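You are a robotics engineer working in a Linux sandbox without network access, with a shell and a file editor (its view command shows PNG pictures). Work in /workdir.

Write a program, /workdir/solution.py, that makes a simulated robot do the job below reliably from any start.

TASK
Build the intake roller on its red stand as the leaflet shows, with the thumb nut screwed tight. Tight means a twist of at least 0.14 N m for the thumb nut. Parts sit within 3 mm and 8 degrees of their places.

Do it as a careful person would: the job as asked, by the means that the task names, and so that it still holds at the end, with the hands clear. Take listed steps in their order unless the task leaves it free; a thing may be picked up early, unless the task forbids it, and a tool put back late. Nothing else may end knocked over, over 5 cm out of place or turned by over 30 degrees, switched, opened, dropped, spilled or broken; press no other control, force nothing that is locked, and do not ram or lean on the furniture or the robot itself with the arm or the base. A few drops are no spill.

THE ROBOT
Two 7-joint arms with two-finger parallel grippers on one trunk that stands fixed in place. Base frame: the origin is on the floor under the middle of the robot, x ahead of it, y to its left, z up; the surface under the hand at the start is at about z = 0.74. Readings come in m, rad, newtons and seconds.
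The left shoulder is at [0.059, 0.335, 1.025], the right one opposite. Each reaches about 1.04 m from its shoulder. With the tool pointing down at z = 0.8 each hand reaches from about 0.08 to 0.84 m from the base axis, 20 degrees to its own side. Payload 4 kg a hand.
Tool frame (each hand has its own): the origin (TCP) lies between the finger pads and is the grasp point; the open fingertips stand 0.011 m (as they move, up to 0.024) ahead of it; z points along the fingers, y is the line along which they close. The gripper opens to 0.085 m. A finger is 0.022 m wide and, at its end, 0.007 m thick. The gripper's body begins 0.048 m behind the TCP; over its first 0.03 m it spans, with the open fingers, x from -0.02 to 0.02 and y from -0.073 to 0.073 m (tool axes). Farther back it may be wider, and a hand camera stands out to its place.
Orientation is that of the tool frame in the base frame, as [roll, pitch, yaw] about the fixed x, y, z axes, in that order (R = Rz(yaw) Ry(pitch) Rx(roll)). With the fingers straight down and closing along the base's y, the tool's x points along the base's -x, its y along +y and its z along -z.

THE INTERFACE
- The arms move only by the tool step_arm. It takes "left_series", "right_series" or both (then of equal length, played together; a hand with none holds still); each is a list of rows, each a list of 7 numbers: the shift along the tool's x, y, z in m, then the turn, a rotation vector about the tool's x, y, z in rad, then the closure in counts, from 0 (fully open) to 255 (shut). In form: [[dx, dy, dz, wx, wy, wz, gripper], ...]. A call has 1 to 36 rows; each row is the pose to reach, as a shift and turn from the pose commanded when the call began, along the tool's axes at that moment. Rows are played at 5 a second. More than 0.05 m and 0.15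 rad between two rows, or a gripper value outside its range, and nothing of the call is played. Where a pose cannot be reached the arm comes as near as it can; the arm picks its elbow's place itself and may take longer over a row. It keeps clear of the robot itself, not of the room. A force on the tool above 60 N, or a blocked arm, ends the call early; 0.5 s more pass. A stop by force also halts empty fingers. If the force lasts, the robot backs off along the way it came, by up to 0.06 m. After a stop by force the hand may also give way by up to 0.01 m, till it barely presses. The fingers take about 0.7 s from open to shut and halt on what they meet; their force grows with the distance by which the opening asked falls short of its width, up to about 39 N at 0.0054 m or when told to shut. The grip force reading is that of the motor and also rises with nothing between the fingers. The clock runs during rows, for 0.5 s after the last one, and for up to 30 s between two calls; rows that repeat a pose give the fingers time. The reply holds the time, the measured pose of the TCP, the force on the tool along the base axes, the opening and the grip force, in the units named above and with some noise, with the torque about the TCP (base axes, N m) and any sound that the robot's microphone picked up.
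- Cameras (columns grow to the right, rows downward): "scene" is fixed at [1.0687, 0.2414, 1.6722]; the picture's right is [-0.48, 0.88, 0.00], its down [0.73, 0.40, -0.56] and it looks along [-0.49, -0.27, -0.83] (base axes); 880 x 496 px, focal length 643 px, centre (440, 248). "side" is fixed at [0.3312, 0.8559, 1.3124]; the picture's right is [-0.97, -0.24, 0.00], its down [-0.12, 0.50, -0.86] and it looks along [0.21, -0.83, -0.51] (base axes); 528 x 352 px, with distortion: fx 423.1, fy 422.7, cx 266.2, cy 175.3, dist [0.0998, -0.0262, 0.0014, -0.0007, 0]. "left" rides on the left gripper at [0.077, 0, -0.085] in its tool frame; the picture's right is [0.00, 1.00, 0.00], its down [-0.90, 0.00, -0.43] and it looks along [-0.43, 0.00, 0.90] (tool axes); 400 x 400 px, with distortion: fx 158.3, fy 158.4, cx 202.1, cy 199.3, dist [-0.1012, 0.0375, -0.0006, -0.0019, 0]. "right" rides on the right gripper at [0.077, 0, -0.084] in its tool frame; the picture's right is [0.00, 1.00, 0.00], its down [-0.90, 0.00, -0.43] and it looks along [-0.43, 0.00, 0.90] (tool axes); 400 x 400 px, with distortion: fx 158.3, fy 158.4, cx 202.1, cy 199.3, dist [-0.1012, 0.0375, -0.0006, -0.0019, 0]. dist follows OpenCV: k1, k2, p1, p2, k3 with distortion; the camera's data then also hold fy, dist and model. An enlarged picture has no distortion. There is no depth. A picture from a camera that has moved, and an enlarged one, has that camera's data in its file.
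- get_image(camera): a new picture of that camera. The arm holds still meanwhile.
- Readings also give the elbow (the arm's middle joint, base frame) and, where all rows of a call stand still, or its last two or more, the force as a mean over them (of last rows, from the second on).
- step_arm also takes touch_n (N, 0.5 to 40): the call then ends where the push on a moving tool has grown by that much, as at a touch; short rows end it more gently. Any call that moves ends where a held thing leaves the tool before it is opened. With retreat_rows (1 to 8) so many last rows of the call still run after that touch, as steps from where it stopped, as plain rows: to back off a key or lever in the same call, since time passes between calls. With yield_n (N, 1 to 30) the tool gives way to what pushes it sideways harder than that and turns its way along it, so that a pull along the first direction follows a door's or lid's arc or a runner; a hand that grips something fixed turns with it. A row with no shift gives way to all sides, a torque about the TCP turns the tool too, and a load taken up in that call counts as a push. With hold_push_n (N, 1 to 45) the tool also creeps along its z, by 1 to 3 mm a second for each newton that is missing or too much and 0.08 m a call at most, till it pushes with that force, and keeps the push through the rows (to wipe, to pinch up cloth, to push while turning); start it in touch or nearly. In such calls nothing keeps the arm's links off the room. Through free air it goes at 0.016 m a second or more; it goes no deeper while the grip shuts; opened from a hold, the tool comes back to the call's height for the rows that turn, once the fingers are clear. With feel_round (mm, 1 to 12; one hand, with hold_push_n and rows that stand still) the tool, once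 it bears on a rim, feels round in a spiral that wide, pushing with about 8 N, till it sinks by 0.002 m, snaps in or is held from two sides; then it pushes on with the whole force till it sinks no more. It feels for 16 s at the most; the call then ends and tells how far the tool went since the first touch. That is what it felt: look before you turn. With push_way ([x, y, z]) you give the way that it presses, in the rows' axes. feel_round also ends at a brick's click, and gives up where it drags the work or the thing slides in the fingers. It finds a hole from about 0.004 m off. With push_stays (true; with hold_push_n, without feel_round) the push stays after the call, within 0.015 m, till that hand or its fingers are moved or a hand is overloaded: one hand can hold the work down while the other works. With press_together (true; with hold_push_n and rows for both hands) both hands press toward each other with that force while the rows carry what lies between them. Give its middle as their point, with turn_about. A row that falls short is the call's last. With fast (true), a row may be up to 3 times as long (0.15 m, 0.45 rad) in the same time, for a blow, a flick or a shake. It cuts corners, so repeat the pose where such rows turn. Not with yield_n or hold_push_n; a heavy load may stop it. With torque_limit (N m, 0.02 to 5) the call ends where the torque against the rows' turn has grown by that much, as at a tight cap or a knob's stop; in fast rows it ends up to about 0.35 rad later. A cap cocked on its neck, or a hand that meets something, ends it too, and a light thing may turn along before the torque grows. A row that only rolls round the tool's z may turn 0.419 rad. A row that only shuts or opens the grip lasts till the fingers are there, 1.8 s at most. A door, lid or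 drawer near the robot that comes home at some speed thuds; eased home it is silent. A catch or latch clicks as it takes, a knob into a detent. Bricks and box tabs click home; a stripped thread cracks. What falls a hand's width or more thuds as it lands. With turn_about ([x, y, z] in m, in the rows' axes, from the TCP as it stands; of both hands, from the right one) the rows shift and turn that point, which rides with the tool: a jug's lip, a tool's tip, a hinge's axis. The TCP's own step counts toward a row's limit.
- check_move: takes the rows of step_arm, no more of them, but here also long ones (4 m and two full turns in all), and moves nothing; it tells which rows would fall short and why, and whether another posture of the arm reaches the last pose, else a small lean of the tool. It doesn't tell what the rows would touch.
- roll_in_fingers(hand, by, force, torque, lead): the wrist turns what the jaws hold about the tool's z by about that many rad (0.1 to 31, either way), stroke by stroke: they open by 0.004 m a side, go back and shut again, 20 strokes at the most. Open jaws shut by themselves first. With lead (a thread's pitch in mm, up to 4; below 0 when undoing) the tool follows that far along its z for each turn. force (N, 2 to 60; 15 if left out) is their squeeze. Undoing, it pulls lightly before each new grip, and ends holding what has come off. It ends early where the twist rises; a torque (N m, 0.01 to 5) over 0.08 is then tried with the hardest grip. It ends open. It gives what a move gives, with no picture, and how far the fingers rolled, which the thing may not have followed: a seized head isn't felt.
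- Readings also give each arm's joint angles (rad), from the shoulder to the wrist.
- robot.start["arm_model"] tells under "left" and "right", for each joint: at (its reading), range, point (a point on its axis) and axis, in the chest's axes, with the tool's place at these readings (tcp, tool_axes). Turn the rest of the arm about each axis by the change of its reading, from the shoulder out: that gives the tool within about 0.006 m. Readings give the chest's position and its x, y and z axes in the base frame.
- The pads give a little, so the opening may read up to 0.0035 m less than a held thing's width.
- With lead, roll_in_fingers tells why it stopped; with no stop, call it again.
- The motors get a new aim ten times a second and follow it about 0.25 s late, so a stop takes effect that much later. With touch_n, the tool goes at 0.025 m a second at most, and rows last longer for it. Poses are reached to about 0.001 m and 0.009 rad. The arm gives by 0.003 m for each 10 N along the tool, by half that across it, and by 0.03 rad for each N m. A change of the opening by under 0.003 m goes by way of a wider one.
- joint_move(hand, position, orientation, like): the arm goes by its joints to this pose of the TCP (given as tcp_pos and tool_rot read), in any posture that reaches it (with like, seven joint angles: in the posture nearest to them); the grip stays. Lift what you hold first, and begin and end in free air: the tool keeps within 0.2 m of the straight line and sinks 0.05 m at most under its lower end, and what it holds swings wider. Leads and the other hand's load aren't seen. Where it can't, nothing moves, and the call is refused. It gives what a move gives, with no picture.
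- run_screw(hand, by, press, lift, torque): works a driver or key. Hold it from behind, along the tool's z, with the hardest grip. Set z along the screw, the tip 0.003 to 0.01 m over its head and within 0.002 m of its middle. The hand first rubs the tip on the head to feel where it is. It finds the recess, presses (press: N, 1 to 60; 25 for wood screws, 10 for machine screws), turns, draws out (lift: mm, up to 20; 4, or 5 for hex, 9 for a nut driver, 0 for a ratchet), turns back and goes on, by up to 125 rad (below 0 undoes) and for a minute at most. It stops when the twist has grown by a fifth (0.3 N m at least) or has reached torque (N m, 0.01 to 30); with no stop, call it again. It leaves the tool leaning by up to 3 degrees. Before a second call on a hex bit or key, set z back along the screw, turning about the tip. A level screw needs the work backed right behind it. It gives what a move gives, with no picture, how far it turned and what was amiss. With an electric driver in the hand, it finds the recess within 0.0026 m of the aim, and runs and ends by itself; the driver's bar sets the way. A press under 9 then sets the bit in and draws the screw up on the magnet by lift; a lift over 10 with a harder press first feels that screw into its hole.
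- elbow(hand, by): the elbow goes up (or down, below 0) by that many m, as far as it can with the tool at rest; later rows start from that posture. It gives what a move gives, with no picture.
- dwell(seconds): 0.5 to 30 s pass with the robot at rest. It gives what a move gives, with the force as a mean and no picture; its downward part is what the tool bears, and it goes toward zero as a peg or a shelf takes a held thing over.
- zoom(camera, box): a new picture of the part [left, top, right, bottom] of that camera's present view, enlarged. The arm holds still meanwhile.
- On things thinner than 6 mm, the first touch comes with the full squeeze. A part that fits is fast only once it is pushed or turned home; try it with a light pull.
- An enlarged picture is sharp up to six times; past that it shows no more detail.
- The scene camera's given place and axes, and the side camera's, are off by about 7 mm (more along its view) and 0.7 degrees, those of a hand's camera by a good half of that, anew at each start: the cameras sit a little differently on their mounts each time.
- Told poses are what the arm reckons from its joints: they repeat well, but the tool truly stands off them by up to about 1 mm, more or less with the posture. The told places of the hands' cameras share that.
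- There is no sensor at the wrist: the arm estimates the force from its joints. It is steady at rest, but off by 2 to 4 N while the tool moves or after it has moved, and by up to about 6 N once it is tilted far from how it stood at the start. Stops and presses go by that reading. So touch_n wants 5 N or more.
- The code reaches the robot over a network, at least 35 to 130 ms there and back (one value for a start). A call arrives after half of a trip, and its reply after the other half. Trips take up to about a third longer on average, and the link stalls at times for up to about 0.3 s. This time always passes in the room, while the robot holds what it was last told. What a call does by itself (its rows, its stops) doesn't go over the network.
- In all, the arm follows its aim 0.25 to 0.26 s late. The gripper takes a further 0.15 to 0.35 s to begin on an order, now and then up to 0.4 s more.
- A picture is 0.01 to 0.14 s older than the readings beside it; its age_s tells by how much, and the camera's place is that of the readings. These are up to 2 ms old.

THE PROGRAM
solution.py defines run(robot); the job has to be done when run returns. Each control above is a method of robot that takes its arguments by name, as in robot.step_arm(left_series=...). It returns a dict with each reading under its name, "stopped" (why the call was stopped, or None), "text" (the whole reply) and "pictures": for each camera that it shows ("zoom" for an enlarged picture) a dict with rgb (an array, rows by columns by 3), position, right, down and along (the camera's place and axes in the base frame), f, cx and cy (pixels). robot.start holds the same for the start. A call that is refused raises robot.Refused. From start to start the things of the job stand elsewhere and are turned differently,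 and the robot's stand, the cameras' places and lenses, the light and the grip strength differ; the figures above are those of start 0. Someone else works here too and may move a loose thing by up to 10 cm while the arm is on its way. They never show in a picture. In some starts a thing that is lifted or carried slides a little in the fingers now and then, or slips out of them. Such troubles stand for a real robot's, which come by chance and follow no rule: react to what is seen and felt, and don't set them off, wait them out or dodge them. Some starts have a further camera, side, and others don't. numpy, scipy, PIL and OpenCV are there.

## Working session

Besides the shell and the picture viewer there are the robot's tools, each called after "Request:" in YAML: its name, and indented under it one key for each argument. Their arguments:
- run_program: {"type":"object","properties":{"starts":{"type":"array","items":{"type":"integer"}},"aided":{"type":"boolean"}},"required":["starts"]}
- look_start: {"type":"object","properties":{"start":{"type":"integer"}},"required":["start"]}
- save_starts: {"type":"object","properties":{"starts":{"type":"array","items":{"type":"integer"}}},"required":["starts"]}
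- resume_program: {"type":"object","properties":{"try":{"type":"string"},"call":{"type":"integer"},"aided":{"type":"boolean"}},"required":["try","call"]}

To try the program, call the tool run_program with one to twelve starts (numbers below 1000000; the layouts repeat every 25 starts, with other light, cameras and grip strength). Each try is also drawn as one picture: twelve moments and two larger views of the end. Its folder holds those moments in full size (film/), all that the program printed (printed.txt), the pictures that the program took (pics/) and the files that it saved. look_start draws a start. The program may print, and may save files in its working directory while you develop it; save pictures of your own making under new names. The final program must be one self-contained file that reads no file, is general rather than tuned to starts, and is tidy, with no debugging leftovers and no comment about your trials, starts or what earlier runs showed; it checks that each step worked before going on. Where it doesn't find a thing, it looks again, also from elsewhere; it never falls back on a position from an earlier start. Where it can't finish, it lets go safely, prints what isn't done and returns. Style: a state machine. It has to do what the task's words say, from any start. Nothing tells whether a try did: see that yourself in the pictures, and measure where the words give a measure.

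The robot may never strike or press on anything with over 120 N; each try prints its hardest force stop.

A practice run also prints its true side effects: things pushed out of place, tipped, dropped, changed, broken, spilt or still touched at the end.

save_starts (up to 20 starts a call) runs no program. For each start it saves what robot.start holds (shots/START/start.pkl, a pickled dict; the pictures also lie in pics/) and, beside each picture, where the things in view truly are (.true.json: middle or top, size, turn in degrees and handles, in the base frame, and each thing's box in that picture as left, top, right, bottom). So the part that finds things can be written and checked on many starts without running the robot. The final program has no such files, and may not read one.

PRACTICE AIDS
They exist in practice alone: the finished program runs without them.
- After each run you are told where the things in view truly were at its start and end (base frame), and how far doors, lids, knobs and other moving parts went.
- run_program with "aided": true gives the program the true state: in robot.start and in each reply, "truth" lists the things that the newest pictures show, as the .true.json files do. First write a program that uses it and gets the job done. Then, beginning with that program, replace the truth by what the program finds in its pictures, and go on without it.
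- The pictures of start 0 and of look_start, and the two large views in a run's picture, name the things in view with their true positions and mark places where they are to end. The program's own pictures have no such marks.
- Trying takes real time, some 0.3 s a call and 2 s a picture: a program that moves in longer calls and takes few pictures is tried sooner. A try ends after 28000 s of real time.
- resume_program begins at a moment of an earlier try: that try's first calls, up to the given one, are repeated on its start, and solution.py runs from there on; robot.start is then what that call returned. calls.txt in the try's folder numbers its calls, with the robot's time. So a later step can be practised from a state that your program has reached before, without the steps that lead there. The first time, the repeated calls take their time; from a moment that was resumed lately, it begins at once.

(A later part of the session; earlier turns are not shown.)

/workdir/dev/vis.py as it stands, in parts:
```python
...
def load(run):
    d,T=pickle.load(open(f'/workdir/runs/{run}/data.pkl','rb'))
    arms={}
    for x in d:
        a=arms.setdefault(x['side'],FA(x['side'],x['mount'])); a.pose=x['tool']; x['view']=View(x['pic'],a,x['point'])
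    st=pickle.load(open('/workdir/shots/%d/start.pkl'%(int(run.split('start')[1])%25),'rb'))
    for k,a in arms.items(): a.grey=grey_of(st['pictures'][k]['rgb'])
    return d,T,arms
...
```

```bash
cd /workdir && cat src/50_world.py src/60_plan.py dev/build.py dev/vis.py dev/fake.py dev/collect.py dev/mont.py; cat /tmp/w/t6.py
```

```text
# ---------------------------------------------------------------------------- the bench

def box_distance(points, low, high):
    out = np.maximum(np.array(low) - points, points - np.array(high))
    return np.linalg.norm(np.maximum(out, 0), axis=-1) + np.minimum(out.max(-1), 0)


def rod_distance(points, frame, radius, low, high):
    local = carry(inverse(frame), points)
    flat = np.stack([np.hypot(local[..., 0], local[..., 1]), local[..., 2]], -1)
    return box_distance(flat, (-1, low), (radius, high))


class Bench:
    """What stands where. Board, cradle and leaflet are one set with the stand, and are placed
    from the stand's hub: x towards the leaflet, z up."""

    def __init__(self, hub):
        self.hub = hub
        self.things = []        # loose on the bench
        self.built = []         # kinds that are on the stand

    @property
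    def table(self):
        return self.hub[2, 3] - TABLE_BELOW_HUB

    @property
    def shaft(self):
        """The seated shaft's pose."""
        return self.hub @ pose(-COLLAR_FOOT * Z) @ spin(30 * DEG)

    @property
    def seat(self):
        """Height over the hub of the top of the stack."""
        return COLLAR_TOP - COLLAR_FOOT + sum(kind.height for kind in self.built[1:])

    def off_board(self, points):
        """Level distance from the board's edge, below 0 on the board."""
        return box_distance(carry(inverse(self.hub), points)[..., :2], (-0.115, -0.35), (0.175, 0.35))

    def level(self, point):
        return self.hub[2, 3] - (BOARD_BELOW_HUB if self.off_board(point) < 0 else TABLE_BELOW_HUB)

    def from_ground(self, points):
        local = carry(inverse(self.hub), points)
        board = box_distance(local, (-0.115, -0.35, -1), (0.175, 0.35, -BOARD_BELOW_HUB))
        return np.minimum(board, local[..., 2] + TABLE_BELOW_HUB)

    def from_leaflet(self, points):
        x, y, z = np.moveaxis(carry(inverse(self.hub), points), -1, 0)
        face = 0.5 * (z + TABLE_BELOW_HUB) - 0.866 * (x - 0.192)
        return np.max([face, 0.192 - x, abs(y) - 0.213, z - 0.228], axis=0)

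    def from_stand(self, points):
        distances = [rod_distance(points, self.hub, STAND_RADIUS, -1, -0.011),
                     rod_distance(points, self.hub, HUB.radius, -1, 0)]
        low = COLLAR_TOP - COLLAR_FOOT
        for kind in self.built:
            if kind is SHAFT:
                distances.append(rod_distance(points, self.hub, COLLAR_RADIUS, 0, low))
                distances.append(rod_distance(points, self.shaft, kind.radius, -STUD_TIP, STUD_TIP))
            else:
                distances.append(rod_distance(points, self.hub, kind.radius, low, low + kind.height))
                low += kind.height
        return np.min(distances, axis=0)

    def from_things(self, points, but=None):
        """Distance from everything that stands on the bench."""
        local = carry(inverse(self.hub), points)
        local[..., 1] = abs(local[..., 1])
        distances = [self.from_leaflet(points), self.from_stand(points),
                     box_distance(local, (0.107, 0.043, -1), (0.163, 0.057, -0.012))]
        for thing in self.things:
            if thing is not but:
                kind, doubt = thing.kind, 0.0 if thing.measured else 0.004
                half = kind.height / 2
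                distances.append(rod_distance(points, thing.pose, kind.radius, -half, half) - doubt)
                if kind is SHAFT:
                    distances.append(rod_distance(points, thing.pose, COLLAR_RADIUS, COLLAR_FOOT, COLLAR_TOP))
        return np.min(distances, axis=0)

    def clearance(self, poses, balls, but=None):
        """For each tool pose: how far the balls are from the ground, and from other things."""
        points = balls[:, :3] @ np.swapaxes(poses[:, :3, :3], 1, 2) + poses[:, None, :3, 3]
        return ((self.from_ground(points) - balls[:, 3]).min(1),
                (self.from_things(points, but) - balls[:, 3]).min(1))

    def arm_clearance(self, places):
        """How far the forearm is from the bench and the wrist from the trunk, for joint places."""
        elbow, wrist = places[..., 3, None, :], places[..., 5, None, :]
        forearm = wrist + np.linspace(0, 1, 6)[:, None] * (elbow - wrist)
        room = np.minimum(self.from_ground(forearm), self.from_things(forearm)).min(-1) - 0.06
        return np.minimum(room, wrist[..., 0, 0] - 0.17)


# ---------------------------------------------------------------------------- planning

HEADINGS = np.arange(-180, 180, 15) * DEG
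TRAVEL_MARGIN = 0.012
LEAST_SLACK = 0.03


def effort(arm, bench, poses, then=None):
    """A cost for each pose, reached from the arm's home and followed by a move to its `then`
    pose: low for easy postures, infinite where the arm cannot go."""
    paths = np.array([arm.line(arm.home, target, 14) for target in poses])
    if then is not None:
        paths = np.concatenate([paths, [arm.line(a, b, 5) for a, b in zip(poses, then)]], 1)
    joints, slack, places = arm.linkage.follow(arm.home_joints, paths)
    room = bench.arm_clearance(places[:, 13:]).min(1)
    cost = 4 * np.maximum(0.6 - slack, 0) + 0.15 * np.linalg.norm(joints - arm.home_joints, axis=1)
    return np.where((slack > LEAST_SLACK) & (room > 0), cost + 15 * np.maximum(0.06 - room, 0), np.inf)


def route(arm, bench, target, balls):
    """A free way for the tool from where it is to `target`, or None."""
    def exits(frame):
        heading = arm.angles(frame)[0]
        back = -0.09 * np.array([np.cos(heading), np.sin(heading), 0])
        over = max(bench.hub[2, 3] + 0.27 - frame[2, 3], 0.03) * Z
        steps = ([], [0.04 * Z], [0.1 * Z], [back], [back + 0.06 * Z], [over], [back / 2 + over],
                 [0.05 * Z, back + over])
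        return [[shifted(frame, step) for step in way] for way in steps]

    def path_of(stops):
        return np.concatenate([arm.line(a, b) for a, b in zip(stops, stops[1:])])

    def length(stops):
        return np.linalg.norm(np.diff([stop[:3, 3] for stop in stops], axis=0), axis=1).sum() + 0.03 * len(stops)

    ends = np.min(bench.clearance(np.array([arm.goal, target]), balls))
    margin = min(TRAVEL_MARGIN, ends - 0.001)
    ways = [[arm.goal, *out, *between, *back[::-1], target]
            for out in exits(arm.goal) for back in exits(target) for between in ([], [arm.home])]
    tried = 0
    for stops in sorted(ways, key=length):
        fine = np.concatenate([arm.line(a, b, 2 * len(arm.line(a, b, shift=0.025)))
                               for a, b in zip(stops, stops[1:])])
        if any(np.min(bench.clearance(fine[part::4], balls)) < margin for part in range(min(4, len(fine)))):
            continue
        path = path_of(stops)
        _, slack, places = arm.linkage.follow(arm.joints, path[None])
        if slack[0] > 0 and bench.arm_clearance(places[0, len(path) // 4:]).min() > -0.01:
            return path
        tried += 1
        if tried > 30:
            break
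    return None


def viewpoints(arm, bench, point, distance, tilt, bearing, headings=HEADINGS, but=None):
    """Tool poses, with their costs, from which the camera has a free view of a point that lies
    `bearing` off the tool's z, towards the fingers."""
    seen_at = arm.camera[:3, 3] + distance * np.array([-np.sin(bearing), 0, np.cos(bearing)])
    poses = np.array([pose(point - aim(heading, tilt) @ seen_at, aim(heading, tilt)) for heading in headings])
    room = np.min(bench.clearance(poses, hand_shape(OPEN_WIDTH)), axis=0)
    sight = np.column_stack([np.linspace(arm.camera[:3, 3], seen_at, 12)[:-3], np.full(9, 0.02)])
    hidden = bench.clearance(poses, sight, but)[1] < 0
    cost = effort(arm, bench, poses) + 2 * hidden
    cost += [0.25 * apart(arm.goal, frame)[1] for frame in poses]
    cost[room < TRAVEL_MARGIN] = np.inf
    return [(cost[i], poses[i]) for i in np.argsort(cost) if np.isfinite(cost[i])]


"""python dev/build.py [extra dev files...] : src/*.py (+ extras) -> solution.py"""
import glob,sys
t=''.join(open(f).read() for f in sorted(glob.glob('/workdir/src/*.py')))
t=t.rstrip('\n')+'\n'
open('/workdir/dev/sol.py','w').write(t)
for f in sys.argv[1:]: t+='\n\n'+open(f).read()
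open('/workdir/solution.py','w').write(t)
print(t.count('\n'),'lines')
import sys,pickle,glob,numpy as np,cv2,time
sys.path.insert(0,'/workdir/dev')
import sol as M
from sol import *
from mont import mont
np.set_printoptions(precision=4,suppress=True,linewidth=200)
KIND={'ball bearing':BEARING,'toothed pulley':PULLEY,'roller wheel':GREEN,'short spacer':SHORT,'long spacer':LONG,'thumb nut':NUT,'roller shaft':SHAFT}
class FA:
    def __init__(s,side,mount): s.side=side; s.mount=mount; s.mount_error=np.eye(4)
    @property
    def camera(s): return s.mount@s.mount_error
def load(run):
    d,T=pickle.load(open(f'/workdir/runs/{run}/data.pkl','rb'))
    arms={}
    for x in d:
        a=arms.setdefault(x['side'],FA(x['side'],x['mount'])); a.pose=x['tool']; x['view']=View(x['pic'],a,x['point'])
    st=pickle.load(open('/workdir/shots/%d/start.pkl'%(int(run.split('start')[1])%25),'rb'))
    for k,a in arms.items(): a.grey=grey_of(st['pictures'][k]['rgb'])
    return d,T,arms
def draw(view,fig,frame,spun=True,label=None,size=None):
    im=np.clip(view.rgb,0,255).astype(np.uint8).copy()
    m=Match(view,fig,frame,0.0004,spun)
    px=view.project(carry(frame,m.points))
    for p,q in zip(px,m.quality):
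        cv2.circle(im,tuple(np.round(p*16).astype(int)),20,(0,255,255) if q>0.3 else (255,0,255),-1,cv2.LINE_AA,4)
    if size: im=cv2.resize(im,(size,size),interpolation=cv2.INTER_AREA)
    if label: cv2.putText(im,label,(3,14),0,0.45,(255,255,0),1)
    return im
def rectify(view,frame,z,half,n=400):
    g=(np.arange(n)+0.5-n/2)/n*2*half
    P=np.stack([*np.meshgrid(g,-g),np.full((n,n),z)],-1)
    return cv2.remap(view.rgb,view.project(carry(frame,P)).astype(np.float32),None,cv2.INTER_LINEAR)
RUNS=sorted(r.split('/')[-1] for r in glob.glob('/workdir/runs/013_*'))
def loadcal(run,verbose=False):
    d,T,arms=load(run)
    st=[t for t in T if t['name']=='roller stand'][0]['centre']
    H=pose((st[0],st[1],0.779))
    S=[(x['view'],sight_hub(x['view'],H)) for x in d if x['tag']=='hub']
    n=len(S); S=[s for s in S if s[1] is not None]
    hub=calibrate(S,H)
    if verbose: print(run,len(S),n,(hub-H)[:3,3]*1000,np.degrees(hub[1,0]).round(2),[(np.r_[a.mount_error[:3,3],turn_of(a.mount_error[:3,:3])]*1000).round(1) for a in arms.values()])
    for x in d:
        if x['tag']=='part':
            k=KIND[x['info']['name']]
            if k is GREEN:
                c=x['view'].rgb[100:300,100:300].reshape(-1,3); 
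                k=GREEN if (c[:,1]>1.3*c[:,0]).mean()>0.1 else ORANGE
            x['kind']=k
    return d,T,arms,hub
"""Kinematic stand-in for the robot, to test planning offline."""
import pickle,json,glob,sys,numpy as np
from scipy.spatial.transform import Rotation as Rot
class Fake:
    class Refused(Exception): pass
    def __init__(s,start,M):
        s.M=M; s.start=pickle.load(open(f'/workdir/shots/{start}/start.pkl','rb'))
        T={}
        for f in glob.glob(f'/workdir/shots/{start}/pics/*.true.json'):
            for t in json.load(open(f))['things']: T[(t['name'],tuple(t['centre']))]=t
        s.start['truth']=list(T.values())
        l=M.Link(s); s.arms={k:M.Arm(l,k) for k in ('left','right')}
        s.q={k:a.joints for k,a in s.arms.items()}; s.T={k:a.pose for k,a in s.arms.items()}; s.w={k:0.0852 for k in s.arms}; s.clock=0
    def reply(s,text=''):
        r=dict(stopped=None,text=text,pictures={},clock=round(s.clock,1))
        for k in s.T:
            r[k+'_tcp_pos']=s.T[k][:3,3].copy(); r[k+'_tool_rot']=Rot.from_matrix(s.T[k][:3,:3]).as_euler('xyz'); r[k+'_joint angles']=s.q[k].round(3); r[k+'_width']=s.w[k]
        return r
    def step_arm(s,left_series=None,right_series=None,**kw):
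        text=''
        for k,rows in (('left',left_series),('right',right_series)):
            if rows is None: continue
            assert 1<=len(rows)<=36
            P=np.array([s.T[k]]+[s.T[k]@s.M.pose(r[:3],s.M.turn(r[3:6])) for r in rows])
            for a,b in zip(P,P[1:]):
                d,t=s.M.apart(a,b)
                if d>0.05 or t>0.15: raise s.Refused(f'row too long {d} {t}')
            q,sl,_=s.arms[k].linkage.follow(s.q[k],P[None,1:])
            if sl[0]<0: text+=f'{k} hand out of reach'
            s.q[k]=q[0]; s.T[k]=P[-1]; s.w[k]=0.0852-rows[-1][6]*0.000334; n=len(rows)
        s.clock+=0.6+0.2*n
        return s.reply(text)
    def zoom(s,camera,box):
        assert all(0<=b<=400 for b in box),box
        C=s.T[camera]@s.arms[camera].mount; k=400/(box[2]-box[0])
        return dict(stopped=None,text='',pictures={'zoom':dict(rgb=np.zeros((4,4,3),np.uint8),position=C[:3,3],right=C[:3,0],down=C[:3,1],along=C[:3,2],f=158*k,cx=(202-box[0])*k,cy=(199-box[1])*k)})
import pickle, time
def truth_things(truth):
    out=[]
    for t in truth:
        k={'ball bearing':BEARING,'toothed pulley':PULLEY,'roller wheel':GREEN,'short spacer':SHORT,'long spacer':LONG,'thumb nut':NUT,'roller shaft':SHAFT}.get(t['name'])
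        if k: out.append((Thing(k,pose(t['centre'],axes_along(-Y) if k is SHAFT else np.eye(3))),t))
    return out
def run(robot):
    link=Link(robot); L,R=Arm(link,'left'),Arm(link,'right')
    log=open('log.txt','w'); data=[]
    known={(t['name'],tuple(t['centre'])):t for t in robot.start['truth']}
    def shot(tag,arm,P,half,info=None):
        v=arm.look(np.array(P),half)
        for t in link.readings.get('truth',[]): known[(t['name'],tuple(t['centre']))]=t
        pic=dict(link.readings['pictures']['zoom'])
        data.append(dict(tag=tag,side=arm.side,pic=pic,info=info,tool=arm.pose,goal=arm.goal,point=np.array(P),mount=arm.mount))
    t0=time.time()
    for x,y in ((0.48,0.16),(0.48,0.48),(0.79,0.48),(0.79,0.16)):
        paths={}
        for a in (L,R):
            A=aim(0,(12 if x<0.6 else 28)*DEG)
            T=pose(np.array([x,y*a.sign,1.15])-A@a.camera[:3,3],A)
            paths[a]=a.line(a.goal,T)
        print('survey',play(paths),[apart(a.goal,a.pose) for a in (L,R)],file=log)
        for a in (L,R): shot('survey',a,[x,y*a.sign,0.745],0.185)
    play({a:a.line(a.goal,a.home) for a in (L,R)})
    st=[t for t in known.values() if t['name']=='roller stand'][0]['centre']
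    bench=Bench(pose((st[0],st[1],0.779)))
    things=truth_things(known.values()); bench.things=[t for t,_ in things]
    def view(tag,a,P,half,dist,tilt,bear,heads=HEADINGS,but=None,info=None):
        for c,T in viewpoints(a,bench,np.array(P),dist,tilt*DEG,bear*DEG,heads,but)[:4]:
            p=route(a,bench,T,hand_shape(OPEN_WIDTH))
            if p is not None:
                ok=a.play(p); print(tag,a.side,ok,'cost %.2f'%c,'head %.0f'%(a.angles(T)[0]/DEG),len(p),np.round(apart(T,a.pose),4),a.joints,'t',link.readings['clock'],round(time.time()-t0),file=log,flush=True)
                shot(tag,a,P,half,info); return a.angles(T)[0]
        print(tag,a.side,'NO VIEW',file=log)
    for a in (L,R):
        s=a.sign
        for h,tilt,bear,dist in ((-100,54,36,0.16),(-10,54,36,0.16),(70,20,30,0.17),(0,0,30,0.2)):
            view('hub',a,bench.hub[:3,3],0.03,dist,tilt,bear,np.array([h,h+15,h-15])*s*DEG)
        for th,t in sorted(things,key=lambda x:abs(x[0].place[1])):
            if th.kind is SHAFT:
                if a is L:
                    view('shaft',a,th.place,0.13,0.3,25,10,but=th,info=t)
                    for dy in (0.08,-0.08): shot('shaft_end',a,th.place+[0,dy,0],0.045,t)
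                continue
            if (th.place[1]>st[1])!=(a is L): continue
            half=max(th.kind.radius,th.kind.height/2)+0.02
            h=view('part',a,th.place,half,0.19,54,26,but=th,info=t)
            if t['tilt']>3 and h is not None:
                view('part',a,th.place,half,0.19,20,30,h+np.array([-90,-60,60,90])*DEG,but=th,info=t)
        a.play(route(a,bench,a.home,hand_shape(OPEN_WIDTH)))
    pickle.dump((data,list(known.values())),open('data.pkl','wb'))
import sys, cv2, numpy as np
def mont(imgs, cols, out, labels=None, rgb=False):
    h=max(i.shape[0] for i in imgs); w=max(i.shape[1] for i in imgs)
    rows=(len(imgs)+cols-1)//cols
    M=np.zeros((rows*h,cols*w,3),np.uint8)
    for k,i in enumerate(imgs):
        r,c=divmod(k,cols)
        M[r*h:r*h+i.shape[0],c*w:c*w+i.shape[1]]=i
        if labels: cv2.putText(M,str(labels[k]),(c*w+4,r*h+16),0,0.5,(0,255,255),1)
    cv2.imwrite(out,M[...,::-1] if rgb else M)
import sys; sys.path.insert(0,'/workdir/dev')
from vis import *
rows={};ims=[]
for run in RUNS:
    d,T,arms,hub=loadcal(run)
    for x in d:
        if x['tag']!='part': continue
        k=x['kind']; v=x['view']; c=np.array(x['info']['centre'])
        if x['info']['tilt']<1: c[2]=(0.749 if c[2]-k.height/2>0.745 else 0.74)+k.height/2
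        t=time.time()
        ft=locate(v,k,resting_poses(k,c+[0.003,-0.003,0],(0.74,0.749)),0.014); sc,col,f=ft.edges,ft.colour,ft.pose
        yaw=np.degrees(np.arctan2(f[1,0],f[0,0])); per=FIGURES[k].period/DEG
        ray=unit(c-v.eye); e=f[:3,3]-c
        rows.setdefault(k.name,[]).append('%s %.2f col %.2f depth %5.1f across %.1f tilt %5.1f (%d) yaw err %5.1f  %.2fs'%(run[9:].rjust(2),sc,col,1000*e@ray,1000*np.linalg.norm(e-ray*(e@ray)),lean_of(f)/DEG,x['info']['tilt'],((yaw-x['info']['yaw']+per/2)%per-per/2)*k.hexagonal,time.time()-t))
        if k is BEARING: ims.append(draw(v,FIGURES[k],f,size=300,label='%s %.2f'%(run[9:],sc)))
for k,r in rows.items(): print(k); print('\n'.join('   '+s for s in r))
mont(ims,6,'/workdir/dev/m1.png',rgb=True)
```

```bash
cd /workdir; ls /tmp/w; ls runs/011_start1 runs/012_start1 runs/008_start1; cat dev/lib0.py; cat shots/0/pics/000_scene.true.json | head -60
```

```text
data.pkl
log.txt
ns.py
ns2.py
t1.py
t2.py
t3.py
t4.py
t5.py
t6.py
t7.py
tc.py
runs/008_start1:
calls.txt
film
film.png
pics
printed.txt
solution.py

runs/011_start1:
calls.txt
film
film.png
log.txt
pics
printed.txt
solution.py

runs/012_start1:
calls.txt
film
film.png
log.txt
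pics
printed.txt
solution.py
import numpy as np, cv2
from scipy.spatial.transform import Rotation as Rot
DOWN=np.array([[-1.,0,0],[0,1,0],[0,0,-1]])
def Rz(a): return Rot.from_rotvec([0,0,a]).as_matrix()
def Ry(a): return Rot.from_rotvec([0,a,0]).as_matrix()
def Rx(a): return Rot.from_rotvec([a,0,0]).as_matrix()
class Arm:
    def __init__(s,robot,side):
        s.robot=robot; s.side=side; s.g=0
        s.r=robot.start
        s.p=np.array(s.r[side+'_tcp_pos']); s.R=Rot.from_euler('xyz',s.r[side+'_tool_rot']).as_matrix()
    def meas(s):
        return np.array(s.r[s.side+'_tcp_pos']),Rot.from_euler('xyz',s.r[s.side+'_tool_rot']).as_matrix()
    def rows(s,p,R,g,step=0.04,astep=0.13,hold=0):
        d=s.R.T@(np.array(p)-s.p); w=Rot.from_matrix(s.R.T@R).as_rotvec()
        n=max(1,int(np.ceil(max(np.linalg.norm(d)/step,np.linalg.norm(w)/astep))))
        return [[*(d*k/n),*(w*k/n),g] for k in list(range(1,n+1))+[n]*hold]
    def go(s,p,R=None,g=None,step=0.04,astep=0.13,hold=0,**kw):
        if R is None: R=s.R
        if g is None: g=s.g
        rows=[[float(x) for x in r] for r in s.rows(p,R,g,step,astep,hold)]
        s.r=s.robot.step_arm(**{s.side+'_series':rows},**kw)
        s.g=g
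        if s.r['stopped']:
            s.p,s.R=s.meas()
        else:
            s.p=np.array(p,float); s.R=R
            pm,Rm=s.meas()
            if np.linalg.norm(pm-s.p)>0.004 or Rot.from_matrix(Rm.T@R).magnitude()>0.02:
                show('OFF %s'%np.round(p,3),s); s.p,s.R=pm,Rm
        return s.r
def project(pic,P):
    d=np.array(P)-pic['position']
    x,y,z=d@pic['right'],d@pic['down'],d@pic['along']
    x/=z;y/=z
    if 'dist' in pic:
        k1,k2,p1,p2,k3=pic['dist']; r2=x*x+y*y; k=1+k1*r2+k2*r2*r2+k3*r2**3
        x,y=x*k+2*p1*x*y+p2*(r2+2*x*x),y*k+p1*(r2+2*y*y)+2*p2*x*y
    return np.array([pic['cx']+pic['f']*x,pic['cy']+pic.get('fy',pic['f'])*y])
def zoom_at(robot,cam,pic,P,half):
    u,v=project(pic,P)
    h=pic['f']*half/((np.array(P)-pic['position'])@pic['along'])
    return robot.zoom(camera=cam,box=[int(u-h),int(v-h),int(u+h),int(v+h)])['pictures']['zoom']
def cam_now(robot,a):
    p,R=a.meas()
    return dict(position=p+R@[0.077,0,-0.0845],right=R[:,1],down=R@[-0.903,0,-0.4297],along=R@[-0.4297,0,0.903],f=158.3,cx=202.1,cy=199.3,dist=[-0.1012,0.0375,-0.0006,-0.0019,0])
def aim(a,t,r=0): return Rz(np.radians(a))@Ry(-np.radians(t))@Rx(np.radians(r))@np.diag([1.,-1,-1])
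def show(tag,a):
    r=a.r; s=a.side
    extra=[l for l in r['text'].split('\n') if not l.startswith(('left_','right_','chest','clock','left joints','right joints'))]
    print(tag,r['clock'],r[s+'_tcp_pos'],r[s+'_tool_rot'],'F',r[s+'_ft_force'],'T',r[s+'_torque'],'w',r[s+'_width'],r[s+'_finger_force'],'q',r[s+'_joint angles'],(r['stopped'] or '')[:30],[e for e in extra if not e.startswith('stopped')],file=open('log.txt','a'))
def tipz(w): return -0.0324+np.sqrt(0.05715**2-(w/2-0.0052)**2)
def cnt(w): return int(round((0.0852-w)/0.000334))
D=np.radians
{"time_s": 0.0, "things": [{"name": "roller shaft", "centre": [0.74, 0.02, 0.767], "size": [0.025, 0.025, 0.22], "yaw": 0.0, "tilt": 90, "foot_top_z": [0.755, 0.78], "box": [353, 342, 481, 411]}, {"name": "ball bearing", "centre": [0.654, 0.401, 0.744], "size": [0.029, 0.028, 0.009], "yaw": 137.0, "tilt": 0, "foot_top_z": [0.74, 0.749], "box": [662, 439, 683, 460]}, {"name": "toothed pulley", "centre": [0.755, -0.385, 0.749], "size": [0.042, 0.042, 0.018], "yaw": 62.0, "tilt": 0, "foot_top_z": [0.74, 0.758], "box": [189, 267, 218, 294]}, {"name": "roller wheel", "centre": [0.657, 0.291, 0.759], "size": [0.051, 0.05, 0.02], "yaw": 102.0, "tilt": 0, "foot_top_z": [0.749, 0.769], "box": [584, 394, 621, 432]}, {"name": "short spacer", "centre": [0.455, 0.11, 0.746], "size": [0.021, 0.021, 0.013], "yaw": 84.0, "tilt": 0, "foot_top_z": [0.74, 0.753], "box": [536, 260, 549, 274]}, {"name": "roller wheel", "centre": [0.573, -0.398, 0.75], "size": [0.051, 0.05, 0.02], "yaw": 103.0, "tilt": 0, "foot_top_z": [0.74, 0.76], "box": [248, 189, 278, 217]}, {"name": "long spacer", "centre": [0.704, -0.121, 0.764], "size": [0.021, 0.021, 0.03], "yaw": -20.0, "tilt": 0, "foot_top_z": [0.749, 0.779], "box": [342, 308, 357, 328]}, {"name": "roller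 wheel", "centre": [0.721, 0.196, 0.759], "size": [0.051, 0.05, 0.02], "yaw": 88.0, "tilt": 0, "foot_top_z": [0.749, 0.769], "box": [508, 401, 544, 439]}, {"name": "short spacer", "centre": [0.7, -0.028, 0.755], "size": [0.021, 0.021, 0.013], "yaw": 135.0, "tilt": 0, "foot_top_z": [0.749, 0.762], "box": [394, 336, 408, 351]}, {"name": "roller wheel", "centre": [0.487, -0.347, 0.755], "size": [0.051, 0.05, 0.02], "yaw": -165.0, "tilt": 13, "foot_top_z": [0.738, 0.772], "box": [297, 167, 327, 193]}, {"name": "ball bearing", "centre": [0.62, 0.128, 0.753], "size": [0.029, 0.028, 0.009], "yaw": -2.0, "tilt": 0, "foot_top_z": [0.749, 0.758], "box": [503, 337, 521, 356]}, {"name": "thumb nut", "centre": [0.456, 0.02, 0.75], "size": [0.025, 0.025, 0.02], "yaw": -103.0, "tilt": 0, "foot_top_z": [0.74, 0.76], "box": [488, 237, 503, 254]}, {"name": "roller stand", "centre": [0.605, 0.02, 0.764], "size": [0.12, 0.12, 0.03], "yaw": -90.0, "tilt": 0, "foot_top_z": [0.749, 0.779], "box": [419, 275, 493, 345]}, {"name": "roller board", "centre": [0.635, 0.02, 0.753], "size": [0.7, 0.29, 0.027], "yaw": -90.0, "tilt": 0, "foot_top_z": [0.74, 0.767], "box": [220, 188, 684, 496]}, {"name": "leaflet", "centre": [0.895, 0.02, 0.873], "size": [0.42, 0.193, 0.265], "yaw": -90.0, "tilt": 0, "foot_top_z": [0.74, 1.005], "box": [156, 352, 524, 496]}]}
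```

View /workdir/start0/pics/000_scene.png

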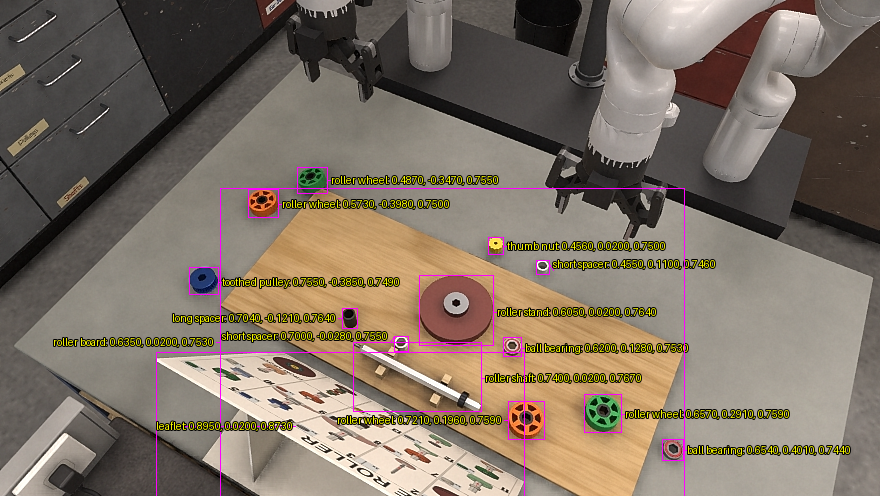

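```bash
cd /workdir && for r in 008_start1 011_start1 012_start1; do echo "=== $r"; sed -n '/^D=np.radians/,$p' runs/$r/solution.py; done; cut -c1-260 runs/011_start1/log.txt | head -20; cut -c1-420 runs/012_start1/log.txt
```

```text
=== 008_start1
D=np.radians
def run(robot):
    L=Arm(robot,'left'); A=Arm(robot,'right')
    A.go([0.5,-0.3,1.0])
    Rg=Ry(-D(30))@Rz(D(90))@DOWN
    P=np.array([0.74,0.04,0.7675])
    L.go([0.68,0.04,0.92],Rz(D(90))@DOWN,g=cnt(0.026))
    L.go(P-0.08*Rg[:,2],Rg); show('pre',L)
    L.go(P-0.018*Rg[:,2],step=0.01,touch_n=10); show('at',L)
    L.go(L.p,g=255); show('grip',L)
    zoom_at(robot,'left',cam_now(robot,L),P,0.07)
    L.go(L.p+[0,0,0.03],step=0.01); show('lift',L)
    L.go([0.62,0.04,0.93]); show('lift',L)
    Ri=Rz(D(150))@Ry(D(90))@DOWN
    print(Ri)
    H=np.array([0.605,0.02,0.779])
    L.go(H-0.018*Ri[:,2]+[0,0,0.09+0.05],Ri); show('up',L); print(L.r['left_joint angles'],L.r['left_elbow'])
    L.go(H-0.018*Ri[:,2]+[0,0,0.09+0.006],Ri); show('hover',L)
    robot.get_image(camera='left')
    A.go([0.605,-0.17,0.93],Rz(-D(90))@Ry(D(60))@DOWN)
    A.go([0.605,-0.12,0.80],Rz(-D(90))@Ry(D(70))@DOWN); show('watch',A)
    zoom_at(robot,'right',cam_now(robot,A),H+[0,0,0.015],0.035)
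    L.go(L.p-[0,0,0.04],step=0.004,touch_n=12); show('down',L)
    zoom_at(robot,'right',cam_now(robot,A),H+[0,0,0.015],0.035)
    L.go(L.p,hold=3); show('rest',L)
    L.go(L.p,g=cnt(0.04)); show('open',L)
    L.go(L.p-0.06*Ri[:,2]); show('back',L)
    zoom_at(robot,'right',cam_now(robot,A),H+[0,0,0.015],0.035)
    robot.get_image(camera='right')
    A.go([0.55,-0.25,1.0])
    A.go([0.5,-0.3,1.0],Rz(-D(90))@DOWN)
    L.go([0.45,0.2,1.05])
    L.go([0.5,0.25,1.05],Rz(D(90))@DOWN)
=== 011_start1
D=np.radians
def run(robot):
    L=Arm(robot,'left'); A=Arm(robot,'right')
    show('L0',L); show('R0',A)
    for _ in range(3): L.go([0.45,0.35,1.0],aim(-30,30))
    A.p=np.array([0.5,-0.3,1.0]); A.R=Rz(-D(90))@DOWN
    H=np.array([0.605,0.02,0.977])
    B=0.749;T=0.74
    seq=[(A,0.717,-0.151,B,33,0.0286,0.009),(A,0.657,-0.288,B,-31,0.042,0.018),(A,0.737,-0.29,B,-138,0.051,0.02),(A,0.504,-0.032,B,30,0.021,0.013),(A,0.502,-0.317,B,-174,0.051,0.02),
      (L,0.651,0.285,B,30,0.021,0.03),(L,0.683,0.224,B,97,0.051,0.02),(L,0.65,0.116,B,0,0.021,0.013),(L,0.426,0.103,T,-176,0.051,0.02),(L,0.733,0.318,B,-12,0.0286,0.009),(A,0.6,-0.384,T,30,0.025,0.02)]
    top=0.789
    for k,(a,x,y,z,yaw,w,h) in enumerate(seq):
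        sg=1 if a is L else -1
        o=A if a is L else L
        o.go([0.45,-sg*0.38,1.0],aim(sg*30,30))
        d=(yaw-30+30)%60-30
        base=-sg*60
        th=54 if k<10 else 0
        R=aim(base+d,th); hd=np.array([np.cos(D(base+d)),np.sin(D(base+d)),0])
        c=np.array([-0.011 if th else 0,0,tipz(w)])
        P=np.array([x,y,z+0.0015])+(0.003*hd if th else 0)-R@c
        hold=R.T@(np.array([x,y,z])-P)
        a.go(P+[0,0,0.12],R,g=cnt(w+0.016))
        a.go(P+[0,0,0.02]); show(f'{k} pre',a)
        a.go(P,step=0.01,touch_n=10); show(f'at',a)
        a.go(a.p,g=255); show('grip',a)
        a.go(P+[0,0,0.08])
        R=aim(base,th); hd=np.array([np.cos(D(base)),np.sin(D(base)),0])
        a.go(H+[0,0,0.015]-0.09*hd-R@hold,R)
        a.go(H+[0,0,0.005]-R@hold); show('hover',a)
        zoom_at(robot,a.side,cam_now(robot,a),H+[0,0,0.01],0.035)
        if k<10:
            a.go(H+[0,0,-0.035]-R@hold,step=0.005,touch_n=10); show('on',a)
            if not a.r['stopped']: a.go(np.r_[H[:2],top-0.004]-R@hold,step=0.006,touch_n=10); show('down',a)
            print('bottom z',(a.meas()[0]+R@hold)[2],top,file=open('log.txt','a'))
            a.go(a.p,g=cnt(w+0.012),hold=2); show('open',a)
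            a.go(a.p-0.08*R[:,2]); 
            top+=h
        else:
            a.go(H+[0,0,-0.02]-R@hold,step=0.002,touch_n=6); show('down',a)
            print('bottom z',(a.meas()[0]+R@hold)[2],top,file=open('log.txt','a'))
            zoom_at(robot,a.side,cam_now(robot,a),H,0.04)
    robot.zoom(camera='scene',box=[380,150,560,350])
=== 012_start1
D=np.radians
import time
def run(robot):
    A=Arm(robot,'right'); A.g=255
    H=np.array([0.605,0.02,0.977])
    show('start',A)
    for k in range(6):
        t=time.time()
        A.r=robot.roll_in_fingers(hand='right',by=15,force=15,torque=0.2,lead=1.0); show('roll %.0f'%(time.time()-t),A)
        print({k:v for k,v in A.r.items() if not k.startswith(('left','right','chest','text'))},file=open('log.txt','a'))
        zoom_at(robot,'right',cam_now(robot,A),H,0.03)
        if 'twist' in A.r['text'] and k>=2: break
    A.p,A.R=A.meas()
    A.go(A.p+[0,0,0.03],g=cnt(0.04))
    zoom_at(robot,'right',cam_now(robot,A),H,0.03)
L0 37.8 [0.516, 0.0958, 0.8996] [-2.915, -1.558, -0.756] F [-2.8, 3.2, -4.7] T [-0.18, -0.45, -0.13] w 0.04 0.1 q [-0.213, 1.532, -0.71, 2.529, 0.541, -1.909, 1.051]  ['left hand out of reach, approached as far as the arm can: row 1 (row 1: joint 4 at its end 
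R0 37.8 [0.5002, -0.2998, 1.0005] [-3.14, 0.002, 1.573] F [0.8, 0.2, -1.0] T [-0.1, 0.11, -0.11] w 0.0852 0.1 q [-0.363, 0.431, -0.635, 1.553, 0.265, 1.248, 1.26]  ['left hand out of reach, approached as far as the arm can: row 1 (row 1: joint 4 at its end (1 
OFF [0.45 0.35 1.  ] 39.1 [0.5162, 0.0961, 0.9002] [-2.801, -1.559, -0.871] F [-2.2, 4.0, -3.7] T [-0.1, -0.3, -0.33] w 0.0852 0.1 q [-0.213, 1.529, -0.712, 2.531, 0.539, -1.908, 1.051]  ['left hand out of reach, approached as far as the arm can: row 1 (row 1:
OFF [0.45 0.35 1.  ] 39.9 [0.5161, 0.096, 0.9002] [-2.81, -1.559, -0.862] F [-2.1, 4.0, -3.6] T [-0.09, -0.27, -0.33] w 0.0852 0.1 q [-0.213, 1.529, -0.712, 2.531, 0.539, -1.908, 1.051]  ['left hand out of reach, approached as far as the arm can: row 1 (row 1:
OFF [0.45 0.35 1.  ] 40.7 [0.5161, 0.0961, 0.9002] [-2.814, -1.559, -0.859] F [-1.7, 3.7, -4.4] T [-0.16, -0.39, -0.31] w 0.0852 0.0 q [-0.213, 1.529, -0.712, 2.531, 0.539, -1.908, 1.051]  ['left hand out of reach, approached as far as the arm can: row 1 (row 
OFF [0.45 0.38 1.  ] 42.4 [0.516, 0.0974, 0.9007] [-2.711, -1.555, -0.964] F [-2.6, 2.3, -4.3] T [-0.14, -0.4, 0.01] w 0.0852 0.0 q [-0.367, 1.691, -0.906, 2.531, 0.569, -1.747, 1.314]  ['left hand out of reach, approached as far as the arm can: row 1 (row 1: 
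0 pre 46.1 [0.7122, -0.159, 0.7947] [3.138, -0.941, 1.107] F [3.2, 1.7, 1.9] T [-0.38, 0.4, 0.14] w 0.0448 0.1 q [-0.569, 1.293, -0.927, 1.475, -0.143, 0.34, 1.55]  []
at 47.5 [0.7111, -0.1584, 0.7732] [3.14, -0.939, 1.105] F [3.2, 1.7, 1.4] T [-0.21, 0.44, 0.39] w 0.0448 0.0 q [-0.565, 1.337, -0.923, 1.466, -0.129, 0.323, 1.569]  []
grip 49.1 [0.7121, -0.1591, 0.7734] [3.141, -0.937, 1.105] F [2.2, 1.4, 0.6] T [-0.13, 0.27, 0.25] w 0.0284 20.9 q [-0.565, 1.337, -0.922, 1.463, -0.129, 0.326, 1.569]  []
hover 53.4 [0.5987, 0.0128, 1.0067] [3.14, -0.942, 1.051] F [1.6, 0.5, 0.1] T [-0.08, 0.06, 0.1] w 0.0284 20.8 q [-0.307, 0.695, -0.946, 1.785, -0.356, 0.143, 1.1]  []
on 55.9 [0.5995, 0.0119, 0.9659] [-3.141, -0.942, 1.049] F [3.3, 1.1, 0.8] T [-0.09, 0.35, 0.3] w 0.0284 20.7 q [-0.309, 0.791, -0.96, 1.829, -0.319, 0.04, 1.136]  []
OFF [0.6   0.011 0.81 ] 62.7 [0.5994, 0.0123, 0.8135] [3.136, -0.948, 1.056] F [1.0, -0.2, 7.7] T [-0.26, 0.2, 0.16] w 0.0284 20.8 q [-0.298, 1.196, -0.963, 1.888, -0.178, -0.276, 1.312]  []
down 62.7 [0.5994, 0.0123, 0.8135] [3.136, -0.948, 1.056] F [1.0, -0.2, 7.7] T [-0.26, 0.2, 0.16] w 0.0284 20.8 q [-0.298, 1.196, -0.963, 1.888, -0.178, -0.276, 1.312]  []
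bottom z 0.7889817107192473 0.789
open 64.7 [0.5993, 0.0122, 0.8135] [3.136, -0.948, 1.056] F [2.0, 0.6, 2.2] T [-0.32, 0.23, 0.14] w 0.0404 0.0 q [-0.3, 1.197, -0.963, 1.888, -0.176, -0.276, 1.311]  []
OFF [0.45 0.38 1.  ] 66.7 [0.5158, 0.097, 0.9007] [-2.723, -1.555, -0.951] F [-3.8, 2.6, -3.9] T [-0.16, -0.4, 0.02] w 0.0852 0.0 q [-0.365, 1.691, -0.906, 2.531, 0.569, -1.749, 1.314]  ['left hand out of reach, approached as far as the arm can: row 1 (row 1: 
1 pre 69.8 [0.6516, -0.2955, 0.7898] [-3.136, -0.937, 1.024] F [1.8, 0.1, 1.9] T [-0.22, 0.3, 0.31] w 0.0584 0.0 q [-0.918, 1.312, -0.998, 1.648, 0.033, 0.377, 1.536]  []
at 71.2 [0.6515, -0.2957, 0.7693] [-3.136, -0.936, 1.023] F [2.1, 0.8, 0.9] T [-0.14, 0.21, 0.24] w 0.0584 0.0 q [-0.913, 1.353, -0.986, 1.639, 0.049, 0.36, 1.553]  []
grip 72.9 [0.6514, -0.2963, 0.7711] [-3.141, -0.935, 1.026] F [1.3, -0.9, 3.1] T [0.0, 0.14, 0.08] w 0.0424 20.2 q [-0.915, 1.349, -0.988, 1.644, 0.049, 0.354, 1.553]  []
hover 78.2 [0.6016, 0.012, 1.0019] [-3.134, -0.935, 1.04] F [1.1, 0.9, 0.8] T [-0.17, 0.31, 0.04] w 0.0424 21.0 q [-0.311, 0.714, -0.956, 1.777, -0.234, 0.143, 0.986]  []
start 253.9 [0.6035, 0.0203, 0.9942] [3.136, 0.0, 1.051] F [0.6, -0.2, 0.5] T [-0.01, 0.03, 0.05] w 0.024 21.0 q [0.415, 0.972, -0.648, 0.579, 0.529, 1.681, 0.298] stopped in row 11 (right hand) []
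roll 245 315.1 [0.6021, 0.0194, 0.9924] [-3.13, 0.011, -1.393] F [0.2, 0.2, -0.7] T [-0.04, -0.01, -0.02] w 0.0368 0.1 q [0.621, 0.885, 0.176, 0.654, -0.141, 1.595, -1.908]  ['fingers rolled: 14.992', 'strokes: 6']
{'stopped': None, 'clock': 315.1, 'fingers rolled': 14.992, 'strokes': 6, 'pictures': {}}
roll 195 375.6 [0.6022, 0.018, 0.9911] [-3.14, 0.012, -2.267] F [0.1, -0.5, 0.1] T [0.15, -0.02, 0.05] w 0.0368 0.1 q [0.681, 0.894, 0.38, 0.66, -0.298, 1.611, -2.717]  ['fingers rolled: 13.439', 'strokes: 5']
{'stopped': None, 'clock': 375.6, 'fingers rolled': 13.439, 'strokes': 5, 'pictures': {}}
roll 139 428.6 [0.6035, 0.0197, 0.9899] [-3.124, 0.009, -1.26] F [-1.3, 1.5, 0.2] T [-0.31, -0.26, 0.02] w 0.0356 0.1 q [0.634, 0.887, 0.218, 0.661, -0.175, 1.587, -1.759] the twist at the wrist rose to ['fingers rolled: 8.884', 'strokes: 5']
{'stopped': 'the twist at the wrist rose to the torque asked for', 'clock': 428.6, 'fingers rolled': 8.884, 'strokes': 5, 'pictures': {}}
```

```bash
cd /workdir && cat runs/014_start2/solution.py | tail -30; cut -c1-220 runs/014_start2/log.txt | head -40; python -c "
import pickle
s=pickle.load(open('shots/0/start.pkl','rb'))
print(s['arm_model']['left']); print(s.keys()); print(s['pictures']['scene'].keys())
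"
```

```text
import pickle
def run(robot):
    link=Link(robot); L,R=Arm(link,'left'),Arm(link,'right')
    rng=np.random.default_rng(1); rec=[]; log=open('log.txt','w')
    for k in range(9):
        paths={}
        for a in (L,R):
            while True:
                T=pose((rng.uniform(0.42,0.62),a.sign*rng.uniform(0.22,0.45),rng.uniform(0.9,1.1)),aim(a.sign*rng.uniform(-110,30)*DEG,rng.choice([0,25,54,54])*DEG))
                p=a.line(a.goal,T,12)
                if len(a.line(a.goal,T))<=12 and a.linkage.follow(a.joints,p[None])[1][0]>0.1: break
            paths[a]=p
        for i in range(0,12,2 if k<6 else 12):
            n=2 if k<6 else 12
            q={a:a.joints for a in (L,R)}
            ok=play({a:paths[a][i:i+n] for a in (L,R)})
            for a in (L,R): rec.append((a.side,q[a],paths[a][i:i+n],a.joints,ok))
    for k in range(3):
        q={a:a.joints for a in (L,R)}
        play({a:np.array([a.goal]*10) for a in (L,R)})
        print('still',[np.round(a.joints-q[a],3) for a in (L,R)],file=log)
    for a in (L,R):
        for T,like in ((a.home,a.home_joints),(a.home,a.home_joints+[0,0,0.5,0,-0.4,0,0]),(a.home,a.home_joints),(a.home,a.home_joints*[1,1,1,1,1,-1,1]+[0,0,0,0,-2.8,0,-2.8]),(a.home,a.home_joints)):
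            t=link.readings['clock']; q=a.joints
            try:
                r=link.call('joint_move',hand=a.side,position=[float(v) for v in T[:3,3]],orientation=[float(v) for v in Rotation.from_matrix(T[:3,:3]).as_euler('xyz')],like=[float(v) for v in like])
                print(a.side,'dt %.1f'%(link.readings['clock']-t),'from',q,'like',np.round(like,2),'got',a.joints,np.round(apart(T,a.pose),4),[l for l in r['text'].split('\n') if not l.startswith(('left_','right_','chest','clock'))],file=log)
            except Trouble as e: print(e,file=log)
            a.goal=T
    pickle.dump((rec,robot.start['arm_model'],{k:v for k,v in robot.start.items() if k!='pictures'}),open('data.pkl','wb'))
still [array([0., 0., 0., 0., 0., 0., 0.]), array([ 0.   ,  0.   ,  0.002, -0.005,  0.004,  0.005, -0.005])]
still [array([0., 0., 0., 0., 0., 0., 0.]), array([0., 0., 0., 0., 0., 0., 0.])]
still [array([0., 0., 0., 0., 0., 0., 0.]), array([0., 0., 0., 0., 0., 0., 0.])]
left dt 3.4 from [-0.077  0.283 -0.276  1.464  0.145  0.97  -0.164] like [-1.09  0.08 -0.82  2.   -0.1   0.67  0.35] got [-1.121  0.08  -0.843  1.998 -0.108  0.672  0.363] [0.0002 0.0051] []
left dt 1.5 from [-1.121  0.08  -0.843  1.998 -0.108  0.672  0.363] like [-1.09  0.08 -0.32  2.   -0.5   0.67  0.35] got [-0.846  0.059 -0.555  1.997 -0.148  0.686  0.396] [0.0001 0.0061] []
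left dt 1.6 from [-0.846  0.059 -0.555  1.997 -0.148  0.686  0.396] like [-1.09  0.08 -0.82  2.   -0.1   0.67  0.35] got [-1.091  0.08  -0.817  1.993 -0.098  0.681  0.351] [0.0005 0.0038] []
left dt 13.0 from [-1.091  0.08  -0.817  1.993 -0.098  0.681  0.351] like [-1.09  0.08 -0.82  2.   -2.9  -0.67 -2.45] got [-1.405  0.147 -1.201  1.993 -3.077 -0.667 -2.946] [0.0005 0.0023] []
left dt 10.4 from [-1.405  0.147 -1.201  1.993 -3.077 -0.667 -2.946] like [-1.09  0.08 -0.82  2.   -0.1   0.67  0.35] got [-1.145  0.086 -0.881  1.995 -0.08   0.67   0.33 ] [0.0004 0.0035] []
right dt 6.5 from [-0.829  0.466 -0.171  2.    -1.019  1.096  2.351] like [-1.08  0.08 -0.81  2.   -0.1   0.67  0.35] got [-1.087  0.079 -0.813  1.993 -0.103  0.679  0.354] [0.0004 0.0036] []
right dt 1.6 from [-1.087  0.079 -0.813  1.993 -0.103  0.679  0.354] like [-1.08  0.08 -0.31  2.   -0.5   0.67  0.35] got [-0.859  0.059 -0.564  1.998 -0.154  0.682  0.401] [0.0002 0.0036] []
right dt 1.5 from [-0.859  0.059 -0.564  1.998 -0.154  0.682  0.401] like [-1.08  0.08 -0.81  2.   -0.1   0.67  0.35] got [-1.094  0.08  -0.82   1.993 -0.103  0.679  0.354] [0.0004 0.0036] []
right dt 10.9 from [-1.094  0.08  -0.82   1.993 -0.103  0.679  0.354] like [-1.08  0.08 -0.81  2.   -2.9  -0.67 -2.45] got [-1.419  0.154 -1.22   1.993 -3.063 -0.668 -2.962] [0.0002 0.0043] []
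right dt 11.0 from [-1.419  0.154 -1.22   1.993 -3.063 -0.668 -2.962] like [-1.08  0.08 -0.81  2.   -0.1   0.67  0.35] got [-1.14   0.082 -0.864  1.997 -0.101  0.672  0.354] [0.0004 0.0049] []
{'at': [-0.17959, 0.58399, -0.85818, 1.41983, 0.44296, 1.33779, 2.44329], 'range': [[-3.05433, 3.05433], [-2.19911, 2.19911], [-3.05433, 3.05433], [0.03491, 2.53073], [-3.05433, 3.05433], [-2.04204, 2.04204], [-3.05433, 3.05433]], 'point': [[0.06, 0.33, -0.1284], [0.059, 0.3353, 0.0], [0.172, 0.3623, 0.1755], [0.2829, 0.3782, 0.3537], [0.4352, 0.2431, 0.3082], [0.5141, 0.1768, 0.2838], [0.5139, 0.1766, 0.1163]], 'axis': [[0.0, 0.0, -1.0], [-0.1786, 0.9839, 0.0], [0.5425, 0.0985, 0.8343], [0.5043, 0.7561, -0.4172], [0.7458, -0.6249, -0.2309], [0.6422, 0.7665, -0.0002], [-0.0002, -0.0001, -1.0]], 'slides': [False, False, False, False, False, False, False], 'tcp': [0.5139, 0.1766, -0.0257], 'tool_axes': [[-1.0, -0.0008, 0.0002], [-0.0008, 1.0, -0.0001], [-0.0002, -0.0001, -1.0]]}
dict_keys(['stopped', 'text', 'clock', 'left_tcp_pos', 'left_tool_rot', 'left_ft_force', 'left_torque', 'left_width', 'left_finger_force', 'left_joint angles', 'left_elbow', 'right_tcp_pos', 'right_tool_rot', 'right_ft_force', 'right_torque', 'right_width', 'right_finger_force', 'right_joint angles', 'right_elbow', 'chest position', 'chest axes', 'pictures', 'arm_model'])
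dict_keys(['position', 'right', 'down', 'along', 'f', 'cx', 'cy', 'age_s', 'rgb'])
```

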